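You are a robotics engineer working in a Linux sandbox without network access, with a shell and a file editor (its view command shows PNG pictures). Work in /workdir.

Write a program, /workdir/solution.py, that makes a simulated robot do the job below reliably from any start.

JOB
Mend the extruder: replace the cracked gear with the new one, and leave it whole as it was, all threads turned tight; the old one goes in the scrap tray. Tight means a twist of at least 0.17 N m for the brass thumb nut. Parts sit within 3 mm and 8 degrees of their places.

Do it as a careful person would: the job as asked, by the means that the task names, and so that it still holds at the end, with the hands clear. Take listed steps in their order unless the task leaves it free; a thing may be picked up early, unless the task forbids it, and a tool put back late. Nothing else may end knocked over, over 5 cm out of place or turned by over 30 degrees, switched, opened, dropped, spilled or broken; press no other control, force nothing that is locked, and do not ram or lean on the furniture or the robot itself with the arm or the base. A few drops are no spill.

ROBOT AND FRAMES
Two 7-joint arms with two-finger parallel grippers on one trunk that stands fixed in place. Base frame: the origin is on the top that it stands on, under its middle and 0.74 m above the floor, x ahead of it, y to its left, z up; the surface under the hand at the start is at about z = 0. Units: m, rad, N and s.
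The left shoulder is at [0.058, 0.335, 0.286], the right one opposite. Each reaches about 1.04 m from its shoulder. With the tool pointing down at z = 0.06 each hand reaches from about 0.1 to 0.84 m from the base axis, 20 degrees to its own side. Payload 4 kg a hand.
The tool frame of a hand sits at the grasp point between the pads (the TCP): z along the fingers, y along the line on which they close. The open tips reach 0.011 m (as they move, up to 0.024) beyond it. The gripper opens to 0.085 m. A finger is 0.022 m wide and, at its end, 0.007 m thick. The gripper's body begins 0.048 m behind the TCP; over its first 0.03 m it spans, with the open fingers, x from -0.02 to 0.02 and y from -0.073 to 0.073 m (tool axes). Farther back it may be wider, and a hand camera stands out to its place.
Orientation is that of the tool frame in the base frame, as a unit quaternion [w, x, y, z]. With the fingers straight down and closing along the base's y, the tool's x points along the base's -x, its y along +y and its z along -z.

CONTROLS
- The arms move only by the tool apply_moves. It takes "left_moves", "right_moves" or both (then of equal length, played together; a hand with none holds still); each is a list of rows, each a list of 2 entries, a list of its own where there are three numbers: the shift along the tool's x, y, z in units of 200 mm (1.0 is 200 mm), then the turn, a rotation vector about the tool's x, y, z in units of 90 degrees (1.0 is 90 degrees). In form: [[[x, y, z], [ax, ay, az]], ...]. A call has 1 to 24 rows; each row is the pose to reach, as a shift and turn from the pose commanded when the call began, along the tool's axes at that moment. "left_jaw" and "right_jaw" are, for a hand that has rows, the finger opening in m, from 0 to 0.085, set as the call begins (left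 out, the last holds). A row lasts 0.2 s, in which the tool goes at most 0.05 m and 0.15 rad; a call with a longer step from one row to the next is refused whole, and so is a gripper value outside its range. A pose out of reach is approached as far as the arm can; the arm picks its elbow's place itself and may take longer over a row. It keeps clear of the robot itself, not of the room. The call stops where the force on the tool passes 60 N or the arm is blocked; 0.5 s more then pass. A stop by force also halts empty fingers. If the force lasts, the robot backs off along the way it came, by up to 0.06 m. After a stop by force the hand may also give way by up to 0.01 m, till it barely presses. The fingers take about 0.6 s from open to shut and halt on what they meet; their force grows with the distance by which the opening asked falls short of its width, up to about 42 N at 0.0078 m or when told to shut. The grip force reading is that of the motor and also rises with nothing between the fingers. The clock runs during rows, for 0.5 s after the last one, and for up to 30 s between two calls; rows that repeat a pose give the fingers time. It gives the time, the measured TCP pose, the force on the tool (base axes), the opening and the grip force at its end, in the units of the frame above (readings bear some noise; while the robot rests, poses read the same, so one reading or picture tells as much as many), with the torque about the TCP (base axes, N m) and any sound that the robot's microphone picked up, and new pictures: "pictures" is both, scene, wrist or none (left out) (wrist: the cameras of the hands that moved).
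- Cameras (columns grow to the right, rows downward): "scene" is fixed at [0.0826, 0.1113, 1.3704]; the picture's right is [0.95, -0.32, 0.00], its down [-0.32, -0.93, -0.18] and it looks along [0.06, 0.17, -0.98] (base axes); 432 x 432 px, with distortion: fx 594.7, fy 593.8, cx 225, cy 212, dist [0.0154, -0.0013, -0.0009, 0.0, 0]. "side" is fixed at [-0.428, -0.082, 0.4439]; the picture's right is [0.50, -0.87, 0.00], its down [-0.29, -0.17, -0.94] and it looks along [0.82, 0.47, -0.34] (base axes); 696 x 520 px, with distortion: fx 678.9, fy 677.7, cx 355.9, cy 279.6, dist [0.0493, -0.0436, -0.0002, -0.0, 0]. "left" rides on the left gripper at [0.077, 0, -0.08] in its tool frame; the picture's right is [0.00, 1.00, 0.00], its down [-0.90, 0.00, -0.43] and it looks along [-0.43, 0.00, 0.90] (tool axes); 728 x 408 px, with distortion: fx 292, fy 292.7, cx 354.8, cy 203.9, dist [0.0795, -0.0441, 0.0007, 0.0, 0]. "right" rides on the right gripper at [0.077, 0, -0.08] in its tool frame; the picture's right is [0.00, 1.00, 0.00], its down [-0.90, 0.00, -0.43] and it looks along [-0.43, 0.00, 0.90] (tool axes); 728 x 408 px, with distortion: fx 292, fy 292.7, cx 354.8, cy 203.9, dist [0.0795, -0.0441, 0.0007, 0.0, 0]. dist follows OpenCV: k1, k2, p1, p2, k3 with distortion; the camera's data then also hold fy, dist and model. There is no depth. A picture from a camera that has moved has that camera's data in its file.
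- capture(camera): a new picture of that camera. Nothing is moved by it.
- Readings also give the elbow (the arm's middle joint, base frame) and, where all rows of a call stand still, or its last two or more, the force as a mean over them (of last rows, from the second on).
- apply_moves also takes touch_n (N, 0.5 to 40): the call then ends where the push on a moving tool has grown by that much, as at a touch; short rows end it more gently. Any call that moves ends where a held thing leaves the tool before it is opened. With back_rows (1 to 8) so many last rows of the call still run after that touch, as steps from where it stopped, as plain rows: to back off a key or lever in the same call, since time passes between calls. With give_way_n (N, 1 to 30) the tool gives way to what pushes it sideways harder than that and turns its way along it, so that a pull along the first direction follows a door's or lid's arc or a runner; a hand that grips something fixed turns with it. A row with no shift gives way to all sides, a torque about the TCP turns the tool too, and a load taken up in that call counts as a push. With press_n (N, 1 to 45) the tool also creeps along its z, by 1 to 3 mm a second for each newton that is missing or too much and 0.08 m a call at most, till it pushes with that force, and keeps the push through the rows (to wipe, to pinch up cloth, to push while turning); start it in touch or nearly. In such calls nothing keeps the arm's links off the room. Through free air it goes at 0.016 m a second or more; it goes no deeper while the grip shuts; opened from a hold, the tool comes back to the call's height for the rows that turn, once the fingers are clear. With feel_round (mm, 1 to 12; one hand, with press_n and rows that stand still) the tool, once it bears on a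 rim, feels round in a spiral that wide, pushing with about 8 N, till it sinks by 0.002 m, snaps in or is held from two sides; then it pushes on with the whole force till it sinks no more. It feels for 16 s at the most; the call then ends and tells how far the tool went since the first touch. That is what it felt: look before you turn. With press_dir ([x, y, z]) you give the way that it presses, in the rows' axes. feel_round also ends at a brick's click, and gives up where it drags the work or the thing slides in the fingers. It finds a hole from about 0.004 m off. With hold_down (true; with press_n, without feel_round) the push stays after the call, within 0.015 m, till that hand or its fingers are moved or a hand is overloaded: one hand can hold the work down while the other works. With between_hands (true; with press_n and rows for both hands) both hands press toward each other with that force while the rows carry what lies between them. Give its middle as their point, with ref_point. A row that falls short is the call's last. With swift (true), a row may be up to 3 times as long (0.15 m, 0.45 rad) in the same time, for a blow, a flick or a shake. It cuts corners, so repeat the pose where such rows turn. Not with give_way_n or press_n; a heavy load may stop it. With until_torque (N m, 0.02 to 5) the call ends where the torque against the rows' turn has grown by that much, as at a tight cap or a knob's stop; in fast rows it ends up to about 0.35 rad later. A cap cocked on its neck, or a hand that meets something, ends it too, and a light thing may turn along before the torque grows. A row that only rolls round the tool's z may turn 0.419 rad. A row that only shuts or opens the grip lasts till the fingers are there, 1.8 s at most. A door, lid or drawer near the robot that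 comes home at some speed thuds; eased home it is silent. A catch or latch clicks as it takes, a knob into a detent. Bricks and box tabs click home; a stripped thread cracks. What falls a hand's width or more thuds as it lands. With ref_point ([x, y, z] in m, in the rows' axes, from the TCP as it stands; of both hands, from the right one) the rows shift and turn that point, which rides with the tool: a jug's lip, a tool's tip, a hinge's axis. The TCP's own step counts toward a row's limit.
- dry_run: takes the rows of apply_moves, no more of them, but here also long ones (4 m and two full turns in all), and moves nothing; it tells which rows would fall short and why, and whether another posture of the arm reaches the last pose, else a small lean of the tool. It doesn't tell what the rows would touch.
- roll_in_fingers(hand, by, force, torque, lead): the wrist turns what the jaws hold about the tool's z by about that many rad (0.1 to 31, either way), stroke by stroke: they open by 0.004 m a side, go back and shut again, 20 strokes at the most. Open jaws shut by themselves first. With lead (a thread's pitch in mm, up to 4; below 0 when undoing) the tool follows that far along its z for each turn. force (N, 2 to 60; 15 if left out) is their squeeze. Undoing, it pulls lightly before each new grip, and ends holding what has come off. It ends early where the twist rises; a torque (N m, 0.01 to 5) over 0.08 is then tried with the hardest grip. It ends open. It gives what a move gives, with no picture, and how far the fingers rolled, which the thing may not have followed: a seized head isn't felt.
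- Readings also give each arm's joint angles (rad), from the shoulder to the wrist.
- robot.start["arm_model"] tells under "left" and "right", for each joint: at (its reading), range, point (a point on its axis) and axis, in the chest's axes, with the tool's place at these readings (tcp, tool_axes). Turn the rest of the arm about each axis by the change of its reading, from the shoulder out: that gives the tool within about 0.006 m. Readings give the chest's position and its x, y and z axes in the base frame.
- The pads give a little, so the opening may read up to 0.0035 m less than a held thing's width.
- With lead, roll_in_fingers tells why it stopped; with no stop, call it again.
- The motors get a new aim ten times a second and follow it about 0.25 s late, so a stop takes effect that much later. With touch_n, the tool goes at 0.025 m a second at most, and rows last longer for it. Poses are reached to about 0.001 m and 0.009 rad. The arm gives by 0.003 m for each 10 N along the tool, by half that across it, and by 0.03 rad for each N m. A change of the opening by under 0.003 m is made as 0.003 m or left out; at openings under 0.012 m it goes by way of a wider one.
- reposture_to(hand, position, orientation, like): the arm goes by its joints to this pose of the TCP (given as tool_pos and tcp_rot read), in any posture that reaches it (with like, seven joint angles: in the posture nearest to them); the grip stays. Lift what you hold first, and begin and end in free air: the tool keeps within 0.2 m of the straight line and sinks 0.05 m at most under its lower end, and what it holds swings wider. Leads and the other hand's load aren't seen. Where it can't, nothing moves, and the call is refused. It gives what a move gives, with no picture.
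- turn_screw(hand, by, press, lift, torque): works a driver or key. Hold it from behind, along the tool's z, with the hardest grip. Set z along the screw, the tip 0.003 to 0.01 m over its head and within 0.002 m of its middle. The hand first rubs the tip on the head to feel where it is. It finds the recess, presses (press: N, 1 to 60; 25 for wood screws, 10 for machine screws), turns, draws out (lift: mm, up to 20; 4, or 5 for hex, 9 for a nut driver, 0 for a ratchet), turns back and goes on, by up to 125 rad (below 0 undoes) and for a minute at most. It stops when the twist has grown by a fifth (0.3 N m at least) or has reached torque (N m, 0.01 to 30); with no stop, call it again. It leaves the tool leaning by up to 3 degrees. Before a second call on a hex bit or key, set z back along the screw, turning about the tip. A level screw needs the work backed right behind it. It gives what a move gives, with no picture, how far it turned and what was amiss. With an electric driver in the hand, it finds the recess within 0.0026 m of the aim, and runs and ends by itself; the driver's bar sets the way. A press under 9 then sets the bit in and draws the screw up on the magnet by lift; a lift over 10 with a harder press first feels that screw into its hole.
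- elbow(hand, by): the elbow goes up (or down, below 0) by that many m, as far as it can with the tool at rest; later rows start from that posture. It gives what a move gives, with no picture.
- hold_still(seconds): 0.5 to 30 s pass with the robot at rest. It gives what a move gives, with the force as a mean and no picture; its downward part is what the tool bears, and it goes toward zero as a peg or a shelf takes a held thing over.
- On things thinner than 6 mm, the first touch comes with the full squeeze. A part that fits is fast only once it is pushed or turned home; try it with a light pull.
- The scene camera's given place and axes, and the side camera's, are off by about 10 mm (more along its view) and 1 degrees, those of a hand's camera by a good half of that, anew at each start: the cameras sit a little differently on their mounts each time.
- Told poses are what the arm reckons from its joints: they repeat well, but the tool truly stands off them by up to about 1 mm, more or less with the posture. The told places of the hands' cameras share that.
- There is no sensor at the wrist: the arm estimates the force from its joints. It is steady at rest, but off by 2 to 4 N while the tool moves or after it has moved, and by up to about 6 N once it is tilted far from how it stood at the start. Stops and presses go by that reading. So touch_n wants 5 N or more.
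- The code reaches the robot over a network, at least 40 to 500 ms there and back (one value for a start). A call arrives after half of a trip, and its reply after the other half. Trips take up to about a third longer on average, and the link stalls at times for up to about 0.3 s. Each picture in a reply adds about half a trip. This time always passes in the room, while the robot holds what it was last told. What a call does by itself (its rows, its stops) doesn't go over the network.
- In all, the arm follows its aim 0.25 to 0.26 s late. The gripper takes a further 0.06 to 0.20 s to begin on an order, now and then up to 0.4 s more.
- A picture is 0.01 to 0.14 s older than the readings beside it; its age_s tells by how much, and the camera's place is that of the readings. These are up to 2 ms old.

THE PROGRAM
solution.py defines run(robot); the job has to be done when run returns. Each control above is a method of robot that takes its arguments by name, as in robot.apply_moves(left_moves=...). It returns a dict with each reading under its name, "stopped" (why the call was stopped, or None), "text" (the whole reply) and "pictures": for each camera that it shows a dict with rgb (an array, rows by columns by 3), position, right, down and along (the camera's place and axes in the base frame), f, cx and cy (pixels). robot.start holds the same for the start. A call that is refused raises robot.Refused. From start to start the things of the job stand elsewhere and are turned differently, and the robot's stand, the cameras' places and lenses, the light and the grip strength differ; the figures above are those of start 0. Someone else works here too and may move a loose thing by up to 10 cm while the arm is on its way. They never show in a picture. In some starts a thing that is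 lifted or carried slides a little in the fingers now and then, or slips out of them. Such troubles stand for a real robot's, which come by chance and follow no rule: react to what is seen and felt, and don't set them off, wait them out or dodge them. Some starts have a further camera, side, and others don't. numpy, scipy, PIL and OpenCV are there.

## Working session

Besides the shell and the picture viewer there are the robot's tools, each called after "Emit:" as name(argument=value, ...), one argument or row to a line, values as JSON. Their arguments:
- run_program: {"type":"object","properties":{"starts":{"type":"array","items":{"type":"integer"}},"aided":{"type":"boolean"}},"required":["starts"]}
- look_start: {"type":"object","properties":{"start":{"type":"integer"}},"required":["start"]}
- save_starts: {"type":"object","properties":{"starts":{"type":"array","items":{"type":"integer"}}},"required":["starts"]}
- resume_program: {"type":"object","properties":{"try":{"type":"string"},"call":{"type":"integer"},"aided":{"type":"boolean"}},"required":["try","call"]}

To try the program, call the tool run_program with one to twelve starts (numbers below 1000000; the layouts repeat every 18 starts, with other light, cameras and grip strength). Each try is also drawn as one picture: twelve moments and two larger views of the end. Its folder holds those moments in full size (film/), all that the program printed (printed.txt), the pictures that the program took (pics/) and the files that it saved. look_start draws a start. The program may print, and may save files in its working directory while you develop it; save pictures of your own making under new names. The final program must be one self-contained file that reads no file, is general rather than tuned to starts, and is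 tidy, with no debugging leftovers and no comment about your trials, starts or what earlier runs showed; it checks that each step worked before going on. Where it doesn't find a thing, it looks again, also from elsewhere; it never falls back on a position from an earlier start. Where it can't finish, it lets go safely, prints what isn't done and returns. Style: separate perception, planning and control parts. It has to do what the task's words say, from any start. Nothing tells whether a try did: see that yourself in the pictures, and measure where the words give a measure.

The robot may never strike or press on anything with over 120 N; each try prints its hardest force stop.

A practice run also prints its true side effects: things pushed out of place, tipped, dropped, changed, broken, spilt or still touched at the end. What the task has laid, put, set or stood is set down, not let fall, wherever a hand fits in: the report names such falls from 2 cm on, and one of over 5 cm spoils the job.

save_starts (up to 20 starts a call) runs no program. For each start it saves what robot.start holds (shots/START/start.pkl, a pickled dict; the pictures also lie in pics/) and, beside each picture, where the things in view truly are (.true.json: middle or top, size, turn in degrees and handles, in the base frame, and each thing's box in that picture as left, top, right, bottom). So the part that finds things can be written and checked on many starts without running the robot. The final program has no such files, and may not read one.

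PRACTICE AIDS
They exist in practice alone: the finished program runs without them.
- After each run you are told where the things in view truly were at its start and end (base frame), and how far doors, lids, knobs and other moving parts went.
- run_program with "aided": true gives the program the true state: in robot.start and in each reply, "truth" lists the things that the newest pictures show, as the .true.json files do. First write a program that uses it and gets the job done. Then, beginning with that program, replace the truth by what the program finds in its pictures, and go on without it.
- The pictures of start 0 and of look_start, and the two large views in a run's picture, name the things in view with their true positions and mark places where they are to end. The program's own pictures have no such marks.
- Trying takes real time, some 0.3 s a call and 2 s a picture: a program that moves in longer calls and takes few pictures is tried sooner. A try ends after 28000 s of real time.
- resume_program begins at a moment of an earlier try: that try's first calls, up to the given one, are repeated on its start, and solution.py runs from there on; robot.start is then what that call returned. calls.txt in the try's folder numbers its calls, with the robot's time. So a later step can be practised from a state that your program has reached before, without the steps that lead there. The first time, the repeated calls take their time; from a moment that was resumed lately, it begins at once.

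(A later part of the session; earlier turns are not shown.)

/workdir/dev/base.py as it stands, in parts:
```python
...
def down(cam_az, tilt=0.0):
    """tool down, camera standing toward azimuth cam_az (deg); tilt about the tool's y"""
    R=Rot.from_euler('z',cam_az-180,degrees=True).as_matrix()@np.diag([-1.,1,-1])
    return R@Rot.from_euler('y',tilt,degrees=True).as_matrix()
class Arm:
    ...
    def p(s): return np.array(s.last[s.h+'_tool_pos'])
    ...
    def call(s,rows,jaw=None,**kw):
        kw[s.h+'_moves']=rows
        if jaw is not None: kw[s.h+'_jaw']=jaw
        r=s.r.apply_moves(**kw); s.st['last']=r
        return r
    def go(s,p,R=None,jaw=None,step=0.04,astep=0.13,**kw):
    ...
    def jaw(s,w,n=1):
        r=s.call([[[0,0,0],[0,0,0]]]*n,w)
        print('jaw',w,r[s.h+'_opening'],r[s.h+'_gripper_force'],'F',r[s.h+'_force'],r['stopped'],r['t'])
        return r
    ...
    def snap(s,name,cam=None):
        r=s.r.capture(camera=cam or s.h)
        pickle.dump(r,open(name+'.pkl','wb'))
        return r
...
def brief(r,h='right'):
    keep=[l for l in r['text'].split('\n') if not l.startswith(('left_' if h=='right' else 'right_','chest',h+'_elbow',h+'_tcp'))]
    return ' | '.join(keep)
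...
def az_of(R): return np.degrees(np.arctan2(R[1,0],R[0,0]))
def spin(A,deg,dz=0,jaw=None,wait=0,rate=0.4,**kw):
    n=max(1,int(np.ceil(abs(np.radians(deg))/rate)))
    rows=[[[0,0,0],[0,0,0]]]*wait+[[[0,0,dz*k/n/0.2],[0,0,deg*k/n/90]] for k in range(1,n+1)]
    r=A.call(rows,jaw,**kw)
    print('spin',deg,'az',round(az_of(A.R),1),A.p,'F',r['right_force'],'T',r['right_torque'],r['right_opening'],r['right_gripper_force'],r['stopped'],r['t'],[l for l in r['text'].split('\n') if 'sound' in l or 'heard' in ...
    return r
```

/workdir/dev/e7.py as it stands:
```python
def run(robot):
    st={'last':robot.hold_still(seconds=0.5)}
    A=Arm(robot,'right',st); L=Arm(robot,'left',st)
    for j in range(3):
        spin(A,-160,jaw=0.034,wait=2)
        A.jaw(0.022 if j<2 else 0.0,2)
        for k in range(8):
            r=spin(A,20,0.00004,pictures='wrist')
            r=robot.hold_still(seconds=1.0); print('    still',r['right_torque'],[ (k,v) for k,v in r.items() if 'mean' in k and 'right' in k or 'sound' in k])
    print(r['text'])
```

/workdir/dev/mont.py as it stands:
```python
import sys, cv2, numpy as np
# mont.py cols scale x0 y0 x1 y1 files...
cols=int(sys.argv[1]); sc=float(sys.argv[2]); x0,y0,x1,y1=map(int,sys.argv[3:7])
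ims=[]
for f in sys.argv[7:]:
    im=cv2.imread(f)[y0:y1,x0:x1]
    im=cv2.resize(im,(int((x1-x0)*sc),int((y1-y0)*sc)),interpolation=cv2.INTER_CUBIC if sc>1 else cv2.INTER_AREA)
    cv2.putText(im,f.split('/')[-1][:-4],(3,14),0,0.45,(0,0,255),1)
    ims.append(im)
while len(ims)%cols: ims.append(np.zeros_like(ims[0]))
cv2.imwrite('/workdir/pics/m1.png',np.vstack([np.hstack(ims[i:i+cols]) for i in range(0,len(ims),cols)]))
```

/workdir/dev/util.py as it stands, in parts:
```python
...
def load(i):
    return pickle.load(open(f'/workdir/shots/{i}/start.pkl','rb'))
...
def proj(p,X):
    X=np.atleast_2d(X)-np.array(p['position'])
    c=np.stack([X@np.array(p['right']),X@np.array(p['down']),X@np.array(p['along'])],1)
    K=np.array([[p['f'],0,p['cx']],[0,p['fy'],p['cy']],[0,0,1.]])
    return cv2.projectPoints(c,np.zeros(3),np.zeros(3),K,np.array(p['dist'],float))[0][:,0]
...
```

Emit:
resume_program(
  try="runs/011_start0",
  call=110,
  aided=true,
)

```text
start 0: the program ran to its end; ended at 455 s after 37 calls; force stops 0; side effects: ex gear is still touched; picture: runs/012_start0/film.png
truly, at the start (base frame, m): gear middle [0.214, 0.373, 0.013], turned 35.0 degrees; idler bridge middle [0.115, 0.212, 0.055], turned -137.0 degrees; brass thumb nut middle [0.156, 0.25, 0.078], turned -137.0 degrees; brass thumb nut middle [0.074, 0.173, 0.078], turned -137.0 degrees; cracked gear middle [0.109, 0.206, 0.052], turned -137.0 degrees; tray top [0.498, 0.464, 0.004], turned -125.0 degrees; leaflet middle [0.416, 0.049, 0.133], turned -127.0 degrees; scrap tray middle [0.498, 0.464, 0.015], turned -125.0 degrees
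truly, at the end (base frame, m): gear middle [0.109, 0.206, 0.061], turned 35.0 degrees; idler bridge middle [0.25, 0.17, 0.017], turned -137.0 degrees; brass thumb nut middle [0.201, 0.09, 0.007], turned -74.0 degrees; brass thumb nut middle [0.159, 0.061, 0.007], turned 45.0 degrees; cracked gear middle [0.3, 0.279, 0.013], turned -137.0 degrees; tray top [0.498, 0.464, 0.004], turned -125.0 degrees; leaflet middle [0.416, 0.049, 0.133], turned -127.0 degrees; scrap tray middle [0.498, 0.464, 0.015], turned -125.0 degrees
0.279, 0.013], -137.0, 0)]
right at [0.1085 0.2068 0.1273] err [-0.6  0.3  0.3] ang 0.21 q [ 1.161  0.787 -0.576  1.419  0.456  1.066 -2.644] F [-1.8, -0.1, 1.2] open 0.0256 t 437.4
right at [0.2145 0.2992 0.1294] err [ 0.5 -0.8 -0.6] ang 0.43 q [ 1.141  1.025 -0.525  0.866  0.45   1.344 -2.365] F [-0.2, -1.3, -0.7] open 0.0256 t 438.8
right at [0.2142 0.3731 0.0989] err [0.2 0.1 0.9] ang 0.39 q [ 1.312  1.33  -0.503  0.215  0.492  1.623 -2.239] F [-1.1, -1.1, -0.1] open 0.0256 t 440.1
g5 [('gear', [0.214, 0.373, 0.013], 35.0, 0), ('cracked g', [0.3, 0.279, 0.013], -137.0, 0)]
right at [0.2148 0.3737 0.0379] err [ 0.8  0.7 -0.1] ang 0.42 q [ 1.286  1.36  -0.489  0.353  0.485  1.468 -2.265] F [-0.1, -0.8, 0.1] open 0.0256 t 441.6
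right at [0.2138 0.3726 0.0374] err [-0.2 -0.4 -0.6] ang 0.31 q [ 1.278  1.353 -0.494  0.375  0.482  1.456 -2.276] F [0.2, -1.7, -1.1] open 0.0256 t 442.4
jaw 0.0 0.014 42.3 F [0.2, -1.7, -1.1] None 443.6
g6 [('gear', [0.214, 0.372, 0.013], 35.0, 0), ('cracked g', [0.3, 0.279, 0.013], -137.0, 0)]
right at [0.2136 0.3726 0.1288] err [-0.4 -0.4  0.8] ang 0.53 q [ 1.342  1.34  -0.466  0.077  0.466  1.73  -2.19 ] F [-1.0, 0.2, -0.1] open 0.014 t 445.0
g7 [('gear', [0.214, 0.373, 0.104], 36.0, 0), ('cracked g', [0.3, 0.279, 0.013], -137.0, 0)]
right at [0.1793 0.2701 0.1264] err [-0.7  0.1 -0.6] ang 0.0 q [ 1.513  0.876  0.3    1.108 -0.241  1.187 -2.04 ] F [-1.0, -0.1, -0.6] open 0.014 t 448.8
right at [0.1085 0.2065 0.1273] err [-0.6  0.   0.3] ang 0.33 q [ 1.649  0.716  0.3    1.438 -0.232  1.025 -2.122] F [-1.0, -0.1, -1.5] open 0.014 t 450.1
g8 [('gear', [0.109, 0.206, 0.102], 35.0, 0), ('cracked g', [0.3, 0.279, 0.013], -137.0, 0)]
right at [0.1097 0.2064 0.113 ] err [ 0.6 -0.1  0. ] ang 0.34 q [ 1.641  0.735  0.291  1.452 -0.239  0.99  -2.105] F [-0.1, -2.3, 0.2] open 0.014 t 451.1
right at [0.109  0.2065 0.1126] err [-0.1  0.  -0.4] ang 0.59 q [ 1.655  0.731  0.3    1.461 -0.234  0.977 -2.122] F [-0.3, 1.0, 0.3] open 0.014 t 451.8
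g9 [('gear', [0.11, 0.206, 0.088], 35.0, 1), ('cracked g', [0.3, 0.279, 0.013], -137.0, 0)]
STOP stopped in row 12 (right hand): the force on the tool changed by as much as was asked; the commanded pose now lies on the row's line, as far along as the tool got
right at [0.1087 0.2067 0.086 ] err [-0.4  0.2 12. ] ang 0.0 q [ 1.649  0.77   0.29   1.487 -0.246  0.915 -2.112] F [0.9, -0.3, 0.2] open 0.0136 t 454.9
g10 [('gear', [0.109, 0.206, 0.061], 35.0, 1), ('cracked g', [0.3, 0.279, 0.013], -137.0, 0)]
```

```bash
cd /workdir; d=$(ls -d runs/* | tail -1); grep -v '^spin' $d/printed.txt | sed 's/ q \[[^]]*\]//' | cut -c1-200 | head -20; ls $d/pics | grep png | tr '\n' ' '; tail -1 $d/calls.txt; F=($(ls $d/pics/*.png)); python3 dev/mont.py 3 2 240 90 470 370 ${F[1]} ${F[3]} ${F[5]} ${F[7]} ${F[9]} ${F[10]}
```

```text
right at [0.1088 0.2065 0.0969] err [-0.3  0.  -0.1] ang 0.31 F [-1.2, -0.9, 0.2] open 0.0265 t 419.7
right at [0.1087 0.2063 0.0768] err [-0.4 -0.2 -0.2] ang 0.13 F [-0.1, -1.6, 0.3] open 0.0265 t 420.7
right at [0.1091 0.2073 0.0772] err [0.  0.8 0.2] ang 0.35 F [0.2, -1.9, -1.1] open 0.0265 t 421.5
jaw 0.0 0.014 41.2 F [0.3, -1.6, 0.5] None 422.7
g0 [('gear', [0.214, 0.373, 0.013], 35.0, 0), ('cracked g', [0.11, 0.206, 0.052], -137.0, 0)]
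right at [0.1097 0.206  0.1277] err [ 0.6 -0.5  0.7] ang 0.21 F [0.5, -0.9, -1.8] open 0.014 t 425.2
g1 [('gear', [0.214, 0.373, 0.013], 35.0, 0), ('cracked g', [0.11, 0.206, 0.103], -138.0, 0)]
right at [0.3001 0.2807 0.1293] err [ 0.1  0.7 -0.7] ang 0.05 F [-1.9, -0.3, -0.1] open 0.014 t 427.3
right at [0.3006 0.2799 0.0603] err [ 0.6 -0.1  0.3] ang 0.17 F [-0.4, -0.3, 1.4] open 0.014 t 428.2
STOP stopped in row 8 (right hand): the force on the tool changed by as much as was asked; the commanded pose now lies on the row's line, as far along as the tool got
right at [0.2994 0.2796 0.0382] err [-0.6 -0.4  8.2] ang 0.17 F [0.8, 1.4, 0.7] open 0.014 t 430.5
jaw 0.026 0.0256 0.0 F [0.9, 1.6, 0.5] None 431.7
right at [0.2997 0.2799 0.1001] err [-0.3 -0.1  0.1] ang 0.0 F [0.7, -1.7, 0.1] open 0.0256 t 432.8
g2 [('gear', [0.214, 0.373, 0.013], 35.0, 0), ('cracked g', [0.3, 0.279, 0.013], -137.0, 0)]
right at [0.3002 0.2804 0.1293] err [ 0.2  0.4 -0.7] ang 0.0 F [-1.0, 0.1, -1.5] open 0.0256 t 433.8
right at [0.1088 0.2064 0.128 ] err [-0.3 -0.1  1. ] ang 0.29 F [2.1, 0.0, -2.3] open 0.0256 t 435.6
g3 [('gear', [0.214, 0.373, 0.013], 35.0, 0), ('cracked g', [0.3, 0.279, 0.013], -137.0, 0)]
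right at [0.109  0.2061 0.0968] err [-0.1 -0.4 -0.2] ang 0.58 F [-1.0, -1.3, -1.3] open 0.0256 t 436.5
g4 [('gear', [0.214, 0.373, 0.013], 35.0, 0), ('cracked g', [0.3, 0.279, 0.013], -137.0, 0)]
right at [0.1085 0.2068 0.1273] err [-0.6  0.3  0.3] ang 0.21 F [-1.8, -0.1, 1.2] open 0.0256 t 437.4
131_right.png 138_right.png 140_right.png 146_right.png 149_right.png 151_right.png 155_right.png 160_right.png 162_right.png 165_right.png 168_right.png 170_right.png 147 455.0 s capture
```

View /workdir/pics/m1.png

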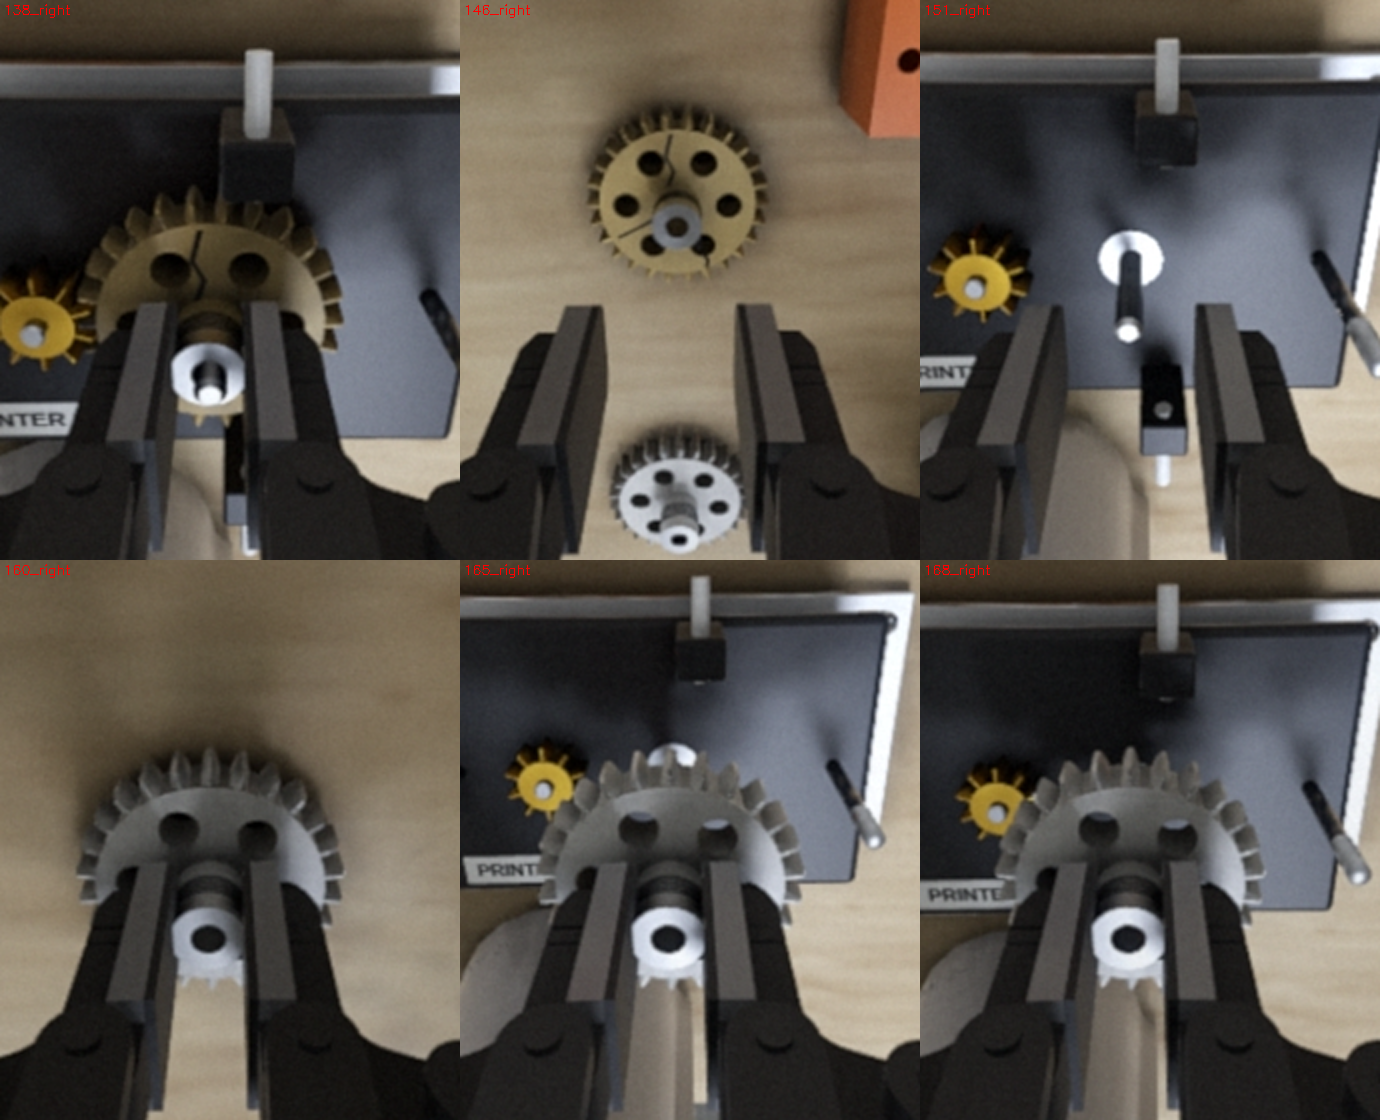

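```bash
cd /workdir
cat > dev/e11.py <<'EOF'
def run(robot):
    st={'last':robot.hold_still(seconds=0.5)}
    A=Arm(robot,'right',st); L=Arm(robot,'left',st)
    def show(name,names=('gear',)):
        r=A.snap(name); print(name,[(t['name'][:9],t['centre'],t['yaw'],t['tilt']) for t in r['truth'] if t['name'] in names])
    for k in range(6):
        r=A.call([[[0,0,0],[0,0,j*1.0/90]] for j in range(1,4)],press_n=5)
        print(k,A.p,round(az_of(A.R),1),r['right_force'],r['stopped'],r['t'])
        if A.p[2]<0.081: break
    show('h0')
    r=A.call([[[0,0,0],[0,0,0]]]*4,press_n=6); print(A.p,r['right_force']); show('h1')
    spin(A,10,rate=0.05); show('h2'); spin(A,-10,rate=0.05)
    A.jaw(0.026,2); A.go(A.p+[0,0,0.05]); show('h3')
    B=('idler bridge',)
    A.go([0.25,0.17,0.13],down(43),jaw=0.05); A.go([0.25,0.17,0.042],down(43));A.go([0.25,0.17,0.042],down(43))
    A.jaw(0.0,2); show('h4',B)
    A.go([0.25,0.17,0.13],down(43)); 
    c=np.array([0.1149,0.2119,0.13]); u=np.array([np.cos(0.75),np.sin(0.75),0]); v=np.array([-u[1],u[0],0])
    for off in (u*0.001,u*0.002,-v*0.001,-v*0.002,u*0.003):
        A.go(c+off,down(43)); A.go(c+off+[0,0,-0.006],down(43)); show('h5',B)
        A.go(c+off+[0,0,-0.053],down(43),step=0.003,touch_n=6); show('h6',B)
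        if A.p[2]>0.1:
            r=A.call([[[0,0,0],[0,0,0]]]*2,press_n=8,feel_round=4); print(brief(r)); show('h7',B)
        A.go([A.p[0],A.p[1],0.13],down(43),step=0.008)
EOF
cat dev/base.py dev/e11.py > solution.py
```

```text
(no output)
```

Emit:
resume_program(
  try="runs/012_start0",
  call=147,
  aided=true,
)

```text
start 0: the program ran to its end; ended at 548 s after 56 calls; force stops 0; side effects: ex bridge is still touched; picture: runs/013_start0/film.png
truly, at the start (base frame, m): gear middle [0.214, 0.373, 0.013], turned 35.0 degrees; idler bridge middle [0.115, 0.212, 0.055], turned -137.0 degrees; brass thumb nut middle [0.156, 0.25, 0.078], turned -137.0 degrees; brass thumb nut middle [0.074, 0.173, 0.078], turned -137.0 degrees; cracked gear middle [0.109, 0.206, 0.052], turned -137.0 degrees; tray top [0.498, 0.464, 0.004], turned -125.0 degrees; leaflet middle [0.416, 0.049, 0.133], turned -127.0 degrees; scrap tray middle [0.498, 0.464, 0.015], turned -125.0 degrees
truly, at the end (base frame, m): gear middle [0.11, 0.206, 0.052], turned 31.0 degrees; idler bridge middle [0.115, 0.212, 0.106], turned -137.0 degrees; brass thumb nut middle [0.201, 0.09, 0.007], turned -74.0 degrees; brass thumb nut middle [0.159, 0.061, 0.007], turned 45.0 degrees; cracked gear middle [0.3, 0.279, 0.013], turned -137.0 degrees; tray top [0.498, 0.464, 0.004], turned -125.0 degrees; leaflet middle [0.416, 0.049, 0.133], turned -127.0 degrees; scrap tray middle [0.498, 0.464, 0.015], turned -125.0 degrees
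ine, as far along as the tool got
right at [0.1167 0.2108 0.1233] err [ 0.4  0.4 46.3] ang 0.14 q [ 1.396  0.728 -0.12   1.412  0.096  1.004 -0.789] F [0.4, -0.2, 0.6] open 0.0356 t 520.4
h6 [('idler bri', [0.116, 0.211, 0.099], -137.0, 0)]
t: 531.2 | right_tool_pos: [0.1152, 0.212, 0.0791] | right_force: [1.2, -2.0, 0.9] | right_mean force: [-1.11, 1.08, 5.9] | right_torque: [0.5, 0.02, -0.17] | right_opening: 0.0356 | right_gripper_force: 41.3 | right_joint angles: [1.405, 0.791, -0.113, 1.452, 0.108, 0.901, -0.798] | right joints allow a turn about the tool's z of: [2.793, -0.175] | the right tool went since the first touch: [-0.0007, 0.0008, -0.0002] | stopped in row 2 (right hand): it sank and bears again, or is held from two sides; the commanded pose is now the measured one
h7 [('idler bri', [0.115, 0.212, 0.055], -137.0, 0)]
right at [0.1149 0.2125 0.1304] err [-0.3  0.5  0.4] ang 0.31 q [ 1.398  0.724 -0.122  1.393  0.098  1.033 -0.787] F [0.7, -1.8, -2.0] open 0.0356 t 533.4
right at [0.1168 0.2141 0.1297] err [-0.3  0.2 -0.3] ang 0.47 q [ 1.389  0.728 -0.126  1.388  0.089  1.031 -0.784] F [1.0, -1.2, -1.2] open 0.0356 t 534.2
right at [0.1175 0.2136 0.1233] err [ 0.4 -0.3 -0.7] ang 0.4 q [ 1.396  0.731 -0.12   1.405  0.101  1.007 -0.787] F [0.3, -1.0, -0.4] open 0.0356 t 534.9
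h5 [('idler bri', [0.117, 0.213, 0.099], -137.0, 0)]
STOP stopped in row 3 (right hand): the force on the tool changed by as much as was asked; the commanded pose now lies on the row's line, as far along as the tool got
right at [0.1174 0.2145 0.123 ] err [ 0.3  0.6 46. ] ang 0.4 q [ 1.398  0.733 -0.12   1.403  0.101  1.005 -0.787] F [-1.0, -0.5, 1.0] open 0.0356 t 536.3
h6 [('idler bri', [0.117, 0.214, 0.099], -137.0, 0)]
t: 545.5 | right_tool_pos: [0.115, 0.2124, 0.0786] | right_force: [-0.3, -2.0, 1.7] | right_mean force: [-0.26, -1.16, 4.68] | right_torque: [0.39, -0.16, -0.05] | right_opening: 0.0356 | right_gripper_force: 41.9 | right_joint angles: [1.401, 0.791, -0.117, 1.452, 0.108, 0.901, -0.798] | right joints allow a turn about the tool's z of: [2.793, -0.349] | the right tool went since the first touch: [-0.0025, -0.0027, -0.0442] | stopped in row 2 (right hand): it sank and bears again, or is held from two sides; the commanded pose is now the measured one
h7 [('idler bri', [0.115, 0.212, 0.055], -137.0, 0)]
right at [0.1154 0.2124 0.1298] err [ 0.4  0.  -0.2] ang 0.24 q [ 1.395  0.726 -0.126  1.393  0.096  1.031 -0.785] F [-0.1, -0.3, -1.7] open 0.0356 t 547.6
```

```bash
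cd /workdir; d=$(ls -d runs/* | tail -1); cat $d/printed.txt | sed 's/ q \[[^]]*\]//; s/STOP.*/STOP/; s/right_joint angles[^|]*|//; s/ open .*//' | cut -c1-420 | head -48; ls $d/pics | grep png | tr '\n' ' '; tail -1 $d/calls.txt
```

```text
0 [0.1089 0.2068 0.0821] -50.1 [-2.7, -1.0, -2.4] None 457.4
1 [0.1085 0.2067 0.0771] -52.7 [0.6, -1.9, 1.6] None 458.6
h0 [('gear', [0.109, 0.206, 0.053], 28.0, 1)]
[0.1084 0.2067 0.0761] [-0.6, -2.3, 6.3]
h1 [('gear', [0.109, 0.206, 0.052], 27.0, 0)]
spin 10 az -62.7 [0.1083 0.2069 0.076 ] F [-0.7, -0.8, 3.1] T [0.06, 0.03, 0.18] 0.014 41.4 None 461.7 [] 
h2 [('gear', [0.109, 0.206, 0.052], 27.0, 0)]
spin -10 az -53.7 [0.1087 0.207  0.0758] F [-2.5, -1.4, 3.3] T [-0.06, -0.11, -0.31] 0.014 42.4 None 463.2 [] 
jaw 0.026 0.0256 0.0 F [-1.6, 0.3, -0.7] None 464.8
right at [0.1086 0.2067 0.1237] err [-0.1 -0.3 -2.1] ang 0.51 F [0.8, 0.7, 0.6]
h3 [('gear', [0.11, 0.206, 0.052], 31.0, 0)]
right at [0.2506 0.1707 0.1308] err [0.6 0.7 0.8] ang 0.35 F [-0.6, 0.3, 0.2]
right at [0.2495 0.1698 0.0412] err [-0.5 -0.2 -0.8] ang 0.51 F [-0.7, -0.7, 0.1]
right at [0.2507 0.1707 0.0424] err [0.7 0.7 0.4] ang 0.27 F [-0.1, -0.2, -0.4]
jaw 0.0 0.0356 41.5 F [0.2, -0.5, 0.0] None 472.3
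h4 [('idler bri', [0.25, 0.17, 0.017], -137.0, 0)]
right at [0.2507 0.1692 0.1303] err [ 0.7 -0.8  0.3] ang 0.33 F [-1.4, 1.0, -1.8]
right at [0.1149 0.2128 0.1295] err [-0.7  0.2 -0.5] ang 0.13 F [0.2, -0.7, -2.4]
right at [0.1155 0.212  0.124 ] err [-0.1 -0.6  0. ] ang 0.13 F [0.2, 0.5, 1.2]
h5 [('idler bri', [0.115, 0.212, 0.098], -137.0, 1)]
STOP
right at [0.1158 0.2123 0.1093] err [ 0.2 -0.3 32.3] ang 0.33 F [0.2, -1.4, 0.6]
h6 [('idler bri', [0.115, 0.212, 0.084], -137.0, 1)]
t: 496.9 | right_tool_pos: [0.1155, 0.2119, 0.0794] | right_force: [1.4, -5.0, 9.4] | right_mean force: [0.63, -1.57, 6.99] | right_torque: [-0.07, 0.01, 0.47] | right_opening: 0.036 | right_gripper_force: 41.5 |  right joints allow a turn about the tool's z of: [2.618, -0.349] | the right tool went since the first touch: [-0.0002, -0.0009, -0.0011]
h7 [('idler bri', [0.115, 0.212, 0.055], -138.0, 0)]
right at [0.1157 0.2121 0.1252] err [ 0.2  0.2 -4.8] ang 1.6 F [0.6, -0.6, -2.8]
right at [0.1161 0.2142 0.1303] err [-0.3  0.9  0.3] ang 0.41 F [0.8, -1.5, -0.2]
right at [0.1166 0.2121 0.1239] err [ 0.2 -1.2 -0.1] ang 0.35 F [-0.5, 0.4, 0.3]
h5 [('idler bri', [0.116, 0.212, 0.099], -136.0, 0)]
STOP
right at [0.1165 0.2126 0.1234] err [ 0.1 -0.7 46.4] ang 0.07 F [-0.4, -1.2, -1.5]
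h6 [('idler bri', [0.116, 0.212, 0.099], -136.0, 0)]
t: 507.1 | right_tool_pos: [0.1157, 0.2124, 0.0791] | right_force: [-0.7, -2.3, 1.9] | right_mean force: [-0.62, -1.11, 2.4] | right_torque: [0.39, -0.07, 0.06] | right_opening: 0.036 | right_gripper_force: 41.8 |  right joints allow a turn about the tool's z of: [2.793, -0.349] | the right tool went since the first touch: [0.0004, 0.0001, -0.0428] | stopped in row 2 (right hand): it sank and bears again, or is held 
h7 [('idler bri', [0.115, 0.212, 0.055], -137.0, 0)]
right at [0.1159 0.2123 0.1302] err [ 0.2 -0.1  0.2] ang 0.29 F [0.6, 0.2, -3.3]
right at [0.1155 0.2112 0.1299] err [-0.1  0.  -0.1] ang 0.41 F [1.7, 0.3, -1.3]
right at [0.1154 0.2116 0.1241] err [-0.2  0.4  0.1] ang 0.49 F [-0.5, 0.2, -0.4]
h5 [('idler bri', [0.115, 0.211, 0.099], -137.0, 1)]
STOP
right at [0.1156 0.2116 0.0793] err [0.  0.4 2.3] ang 0.27 F [0.4, -1.3, 1.1]
h6 [('idler bri', [0.115, 0.211, 0.055], -137.0, 0)]
right at [0.1157 0.2106 0.1301] err [ 0.1 -1.   0.1] ang 0.35 F [-1.7, -0.9, -1.5]
right at [0.1158 0.211  0.1301] err [-0.5  0.6  0.1] ang 0.64 F [-0.6, -2.6, -0.5]
right at [0.1166 0.2105 0.1241] err [0.3 0.1 0.1] ang 0.35 F [-1.8, -0.9, -1.0]
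h5 [('idler bri', [0.116, 0.21, 0.1], -137.0, 0)]
STOP
right at [0.1167 0.2108 0.1233] err [ 0.4  0.4 46.3] ang 0.14 F [0.4, -0.2, 0.6]
h6 [('idler bri', [0.116, 0.211, 0.099], -137.0, 0)]
171_right.png 175_right.png 177_right.png 179_right.png 184_right.png 189_right.png 193_right.png 195_right.png 198_right.png 202_right.png 204_right.png 206_right.png 210_right.png 212_right.png 216_right.png 218_right.png 221_right.png 225_right.png 227_right.png 229_right.png 203 547.6 s apply_moves
```

```bash
cd /workdir
mkdir -p src; cat > src/p1_geometry.py <<'EOF'
import cv2
import numpy as np
from scipy import ndimage
from scipy.optimize import least_squares
from scipy.spatial.transform import Rotation


def heading(angle):
    return np.array([np.cos(angle), np.sin(angle), 0.0])


def bearing(vector):
    return float(np.arctan2(vector[1], vector[0]))


def wrap(angle, period=2 * np.pi):
    return (angle + period / 2) % period - period / 2


def turn(vector):
    return Rotation.from_rotvec(vector).as_matrix()


def turn_z(angle):
    return turn([0.0, 0.0, angle])
EOF
cat > dev/fit0.py <<'EOF'
import sys,pickle,glob; sys.path.insert(0,'/workdir/dev')
exec(open('/workdir/src/p1_geometry.py').read())
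class View:
    def __init__(s,pic,mount):
        s.rgb=np.asarray(pic['rgb']); s.mount=mount
        s.p0=np.array(pic['position'],float)
        s.R0=Rotation.from_matrix(np.array([pic['right'],pic['down'],pic['along']],float).T).as_matrix()
        s.f=np.array([pic['f'],pic['fy']]); s.c=np.array([pic['cx'],pic['cy']]); s.dist=np.array(pic['dist'],float)
        s.im=cv2.GaussianBlur(s.rgb.astype(np.float32),(0,0),0.6)
    def pose(s,m=None):
        m=s.mount if m is None else m
        return s.p0+s.R0@m[:3], s.R0@turn(m[3:6])
    def project(s,X,m=None):
        p,R=s.pose(m); c=(X-p)@R
        n=c[...,:2]/c[...,2:]; x,y=n[...,0],n[...,1]; r2=x*x+y*y
        k1,k2,p1,p2,k3=s.dist; g=1+r2*(k1+r2*(k2+r2*k3))
        d=np.stack([x*g+2*p1*x*y+p2*(r2+2*x*x),y*g+p1*(r2+2*y*y)+2*p2*x*y],-1)
        mm=s.mount if m is None else m
        if len(mm)>6: return d*s.f*(1+mm[6])+s.c+mm[7:9]
        return d*s.f+s.c
    def ortho(s,c,yaw,z,hx,hy,res):
        xs=np.arange(-hx,hx,res); ys=np.arange(hy,-hy,-res)
        X,Y=np.meshgrid(xs,ys); P=np.stack([X,Y,0*X],-1)@turn_z(yaw).T+[c[0],c[1],z]
        uv=s.project(P).astype(np.float32)
        return cv2.remap(s.rgb,uv[...,0],uv[...,1],cv2.INTER_CUBIC)
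def circle(c,r,n):
    a=np.arange(n)*2*np.pi/n
    return np.c_[c[0]+r*np.cos(a),c[1]+r*np.sin(a),np.full(n,c[2]),-np.sin(a),np.cos(a),0*a]
def line(a,b,n):
    a,b=np.array(a,float),np.array(b,float); t=(np.arange(n)+.5)/n
    return np.c_[a+t[:,None]*(b-a),np.tile((b-a)/np.linalg.norm(b-a),(n,1))]
def edges(v,P,T,L,m):
    uv=v.project(P,m); t=v.project(P+1e-4*T,m)-uv; t/=np.linalg.norm(t,axis=1,keepdims=True)
    n=np.c_[t[:,1],-t[:,0]]; s=np.arange(-L-1,L+1.01,0.5)
    g=(uv[:,None]+s[None,:,None]*n[:,None]).astype(np.float32)
    pr=cv2.remap(v.im,g[...,0],g[...,1],cv2.INTER_LINEAR)
    d=np.linalg.norm(pr[:,2:]-pr[:,:-2],axis=2); s=s[1:-1]
    k=np.argmax((d*np.exp(-0.5*(s/L)**2))[:,1:-1],1)+1; i=np.arange(len(k))
    a,b,c=d[i,k-1],d[i,k],d[i,k+1]
    ok=(b>=a)&(b>=c)&(b>6)&(uv[:,0]>5)&(uv[:,0]<722)&(uv[:,1]>5)&(uv[:,1]<402)
    off=s[k]+0.25*(a-c)/np.minimum(a-2*b+c,-1e-6)
    return uv+off[:,None]*n,n,ok
def getv(run,name,m):
    r=pickle.load(open(f'/workdir/runs/{run}/{name}.pkl','rb'))
    return View(list(r['pictures'].values())[0],m)
if __name__=='__main__':
    m=np.zeros(6)
    V=[getv('003_start0',n,m) for n in ('a1','a2','a3','a4')]+[getv('005_start0',n,m) for n in ('b0',)]+[getv('011_start0',n,m) for n in ('d3',)]
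    def model(g,k):
        R,r,hw,hl=g
        M=[circle((-0.056,0,0.085),R,54),circle((-0.056,0,0.085),r,16),line((-.04,hw,.072),(.04,hw,.072),20),line((-.04,-hw,.072),(.04,-hw,.072),20),circle((0.008,0,0.072),hl,16)]
        if k<5: M+=[circle((0.056,0,0.085),R,54),circle((0.056,0,0.085),r,16)]
        return np.vstack(M)
    x=np.r_[m,0.115,0.212,np.radians(-137),0.0117,0.0027,0.018,0.003]
    def world(x,k):
        M=model(x[9:],k); R=turn_z(x[8]); return M[:,:3]@R.T+[x[6],x[7],0],M[:,3:]@R.T
    for L in (12,8,5,3,2,2,2):
        E=[edges(v,*world(x,k),L,x[:6]) for k,v in enumerate(V)]
        g0=x[9:].copy()
        def res(x):
            return np.concatenate([(((v.project(world(x,k)[0],x[:6])-e[0])*e[1]).sum(1))[e[2]] for k,(v,e) in enumerate(zip(V,E))]+[(x[9:]-g0)*(1e5 if L>3 else 1)])
        r=least_squares(res,x,loss='cauchy',f_scale=L/4,x_scale=1e-3); x=r.x
        print(L,np.round(x*1000,2),np.median(np.abs(r.fun)).round(2))
    m[:]=x[:6]; np.save('/workdir/dev/x0.npy',x)
    ims=[]
    for k,v in enumerate(V):
        im=cv2.resize(v.rgb[:,:,::-1],None,fx=2,fy=2,interpolation=cv2.INTER_CUBIC)
        uv=v.project(world(x,k)[0])
        for u in uv: cv2.circle(im,tuple(np.round(u*2+.5).astype(int).tolist()),1,(255,0,0),-1)
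        ims.append(im[0:760,500:940])
    cv2.imwrite('/workdir/pics/m1.png',np.hstack([ims[k] for k in (2,4,5)]))
EOF
python3 dev/fit0.py
```

```text
12 [ 2.4300e+00  2.5000e+00  5.2700e+00  5.9000e+00  3.7000e-01  5.1000e+00
  1.1451e+02  2.1209e+02 -2.3910e+03  1.1700e+01  2.6900e+00  1.8460e+01
  2.9900e+00] 1.51
8 [ 3.38000e+00  1.15000e+00  7.39000e+00 -7.80000e-01  9.60000e-01
  6.67000e+00  1.15130e+02  2.11500e+02 -2.38995e+03  1.20000e+01
  2.67000e+00  1.82400e+01  2.97000e+00] 0.46
5 [ 3.44000e+00  1.06000e+00  7.47000e+00 -1.17000e+00  8.70000e-01
  7.47000e+00  1.15190e+02  2.11490e+02 -2.39027e+03  1.20100e+01
  2.67000e+00  1.82300e+01  2.97000e+00] 0.44
3 [ 3.47000e+00  9.90000e-01  7.53000e+00 -1.50000e+00  8.50000e-01
  6.73000e+00  1.15220e+02  2.11450e+02 -2.38952e+03  1.19900e+01
  2.63000e+00  1.81500e+01  2.62000e+00] 0.37
2 [ 3.5400e+00  9.8000e-01  7.5600e+00 -1.6600e+00  6.9000e-01  6.1900e+00
  1.1522e+02  2.1140e+02 -2.3890e+03  1.1960e+01  2.6400e+00  1.8130e+01
  2.4600e+00] 0.32
2 [ 3.56000e+00  8.70000e-01  7.60000e+00 -2.34000e+00  8.70000e-01
  5.56000e+00  1.15240e+02  2.11350e+02 -2.38826e+03  1.19300e+01
  2.64000e+00  1.81300e+01  2.33000e+00] 0.33
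2 [ 3.55000e+00  8.20000e-01  7.60000e+00 -2.49000e+00  1.01000e+00
  5.55000e+00  1.15270e+02  2.11350e+02 -2.38825e+03  1.19100e+01
  2.65000e+00  1.81200e+01  2.30000e+00] 0.33
```

View /workdir/pics/m1.png

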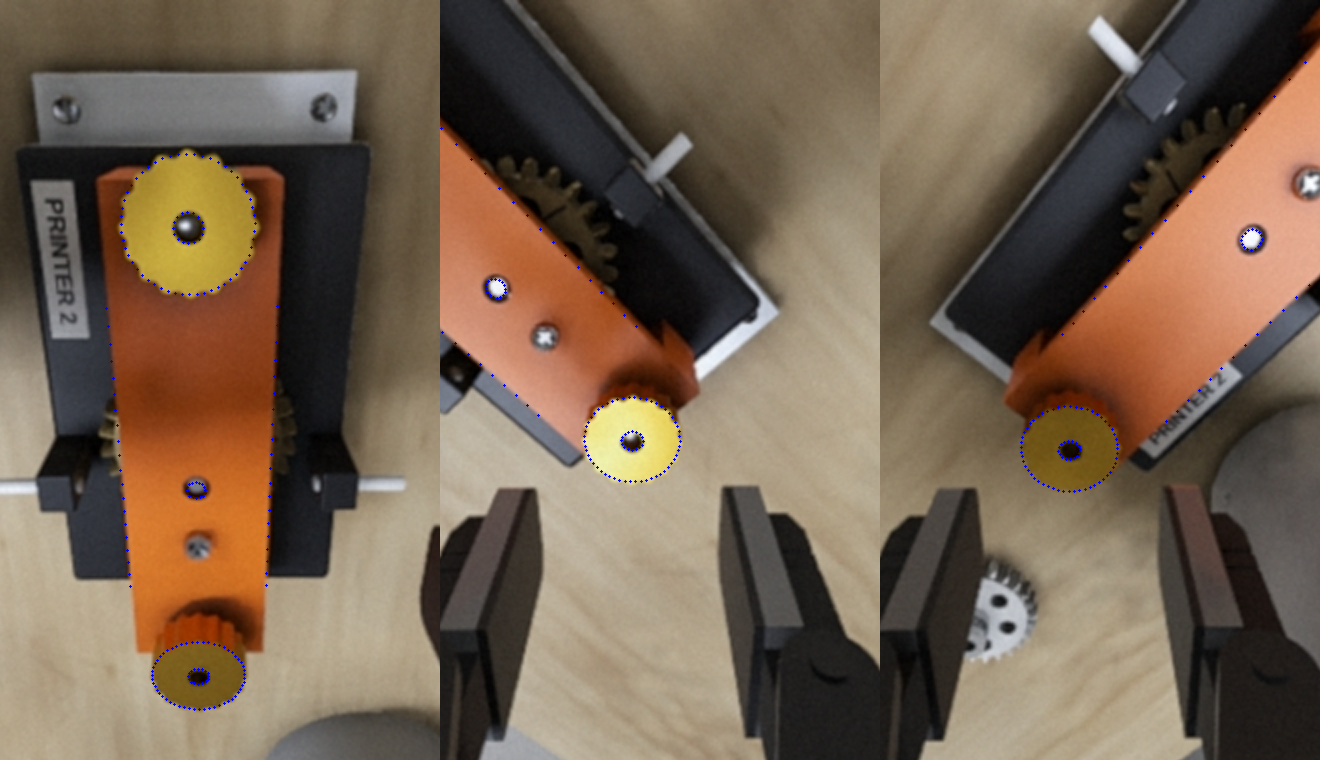

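```bash
cd /workdir; cat > dev/meas.py <<'EOF'
exec(open('/workdir/dev/fit0.py').read().split("if __name__")[0])
x=np.load('/workdir/dev/x0.npy'); m=x[:6]
def pan(v,c,yaw,z,hx,hy,res,lab):
    im=v.ortho(c,yaw,z,hx,hy,res)[:,:,::-1].copy()
    im=np.clip(255*(im/255.)**0.7,0,255).astype(np.uint8)
    for a in np.arange(-0.1,0.101,0.01):
        for b in np.arange(-0.1,0.101,0.01):
            cv2.circle(im,(int(round((a+hx)/res)),int(round((hy-b)/res))),2 if abs(a)+abs(b)<1e-6 else 1,(0,0,255) if abs(abs(a)-.05)>1e-6 else (255,0,0),-1)
    cv2.putText(im,lab,(3,14),0,0.5,(0,255,0),1)
    return im
a=pan(getv('012_start0','g3',m),x[6:8],x[8],0.038,0.1,0.06,0.0003,'z=.038')
b=pan(getv('003_start0','a2',m),x[6:8],x[8],0.004,0.1,0.06,0.0003,'z=.004')
c=pan(getv('011_start0','d12',m),(0.25,0.17),x[8],0.034,0.1,0.03,0.0003,'bridge z=.034')
d=pan(getv('011_start0','d6',m),x[6:8],x[8],0.072,0.1,0.03,0.0003,'bridge z=.072')
g=[pan(getv('012_start0','g5',m),(0.214,0.3728),np.radians(35),z,0.0333,0.0333,0.00015,'gear z=%g'%z) for z in (0.010,0.026)]+[pan(getv('011_start0','d13',m),x[6:8]+0.008*heading(x[8])[:2],x[8],0.049,0.0333,0.0333,0.00015,'old z=.049')]
top=np.vstack([np.hstack([a,b]),np.hstack([c,d])]); g=np.hstack(g)
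W=max(top.shape[1],g.shape[1])
f=lambda i:np.pad(i,((0,0),(0,W-i.shape[1]),(0,0)))
cv2.imwrite('/workdir/pics/m1.png',np.vstack([f(top),f(g)]))
EOF
python3 dev/meas.py
```

```text
(no output)
```

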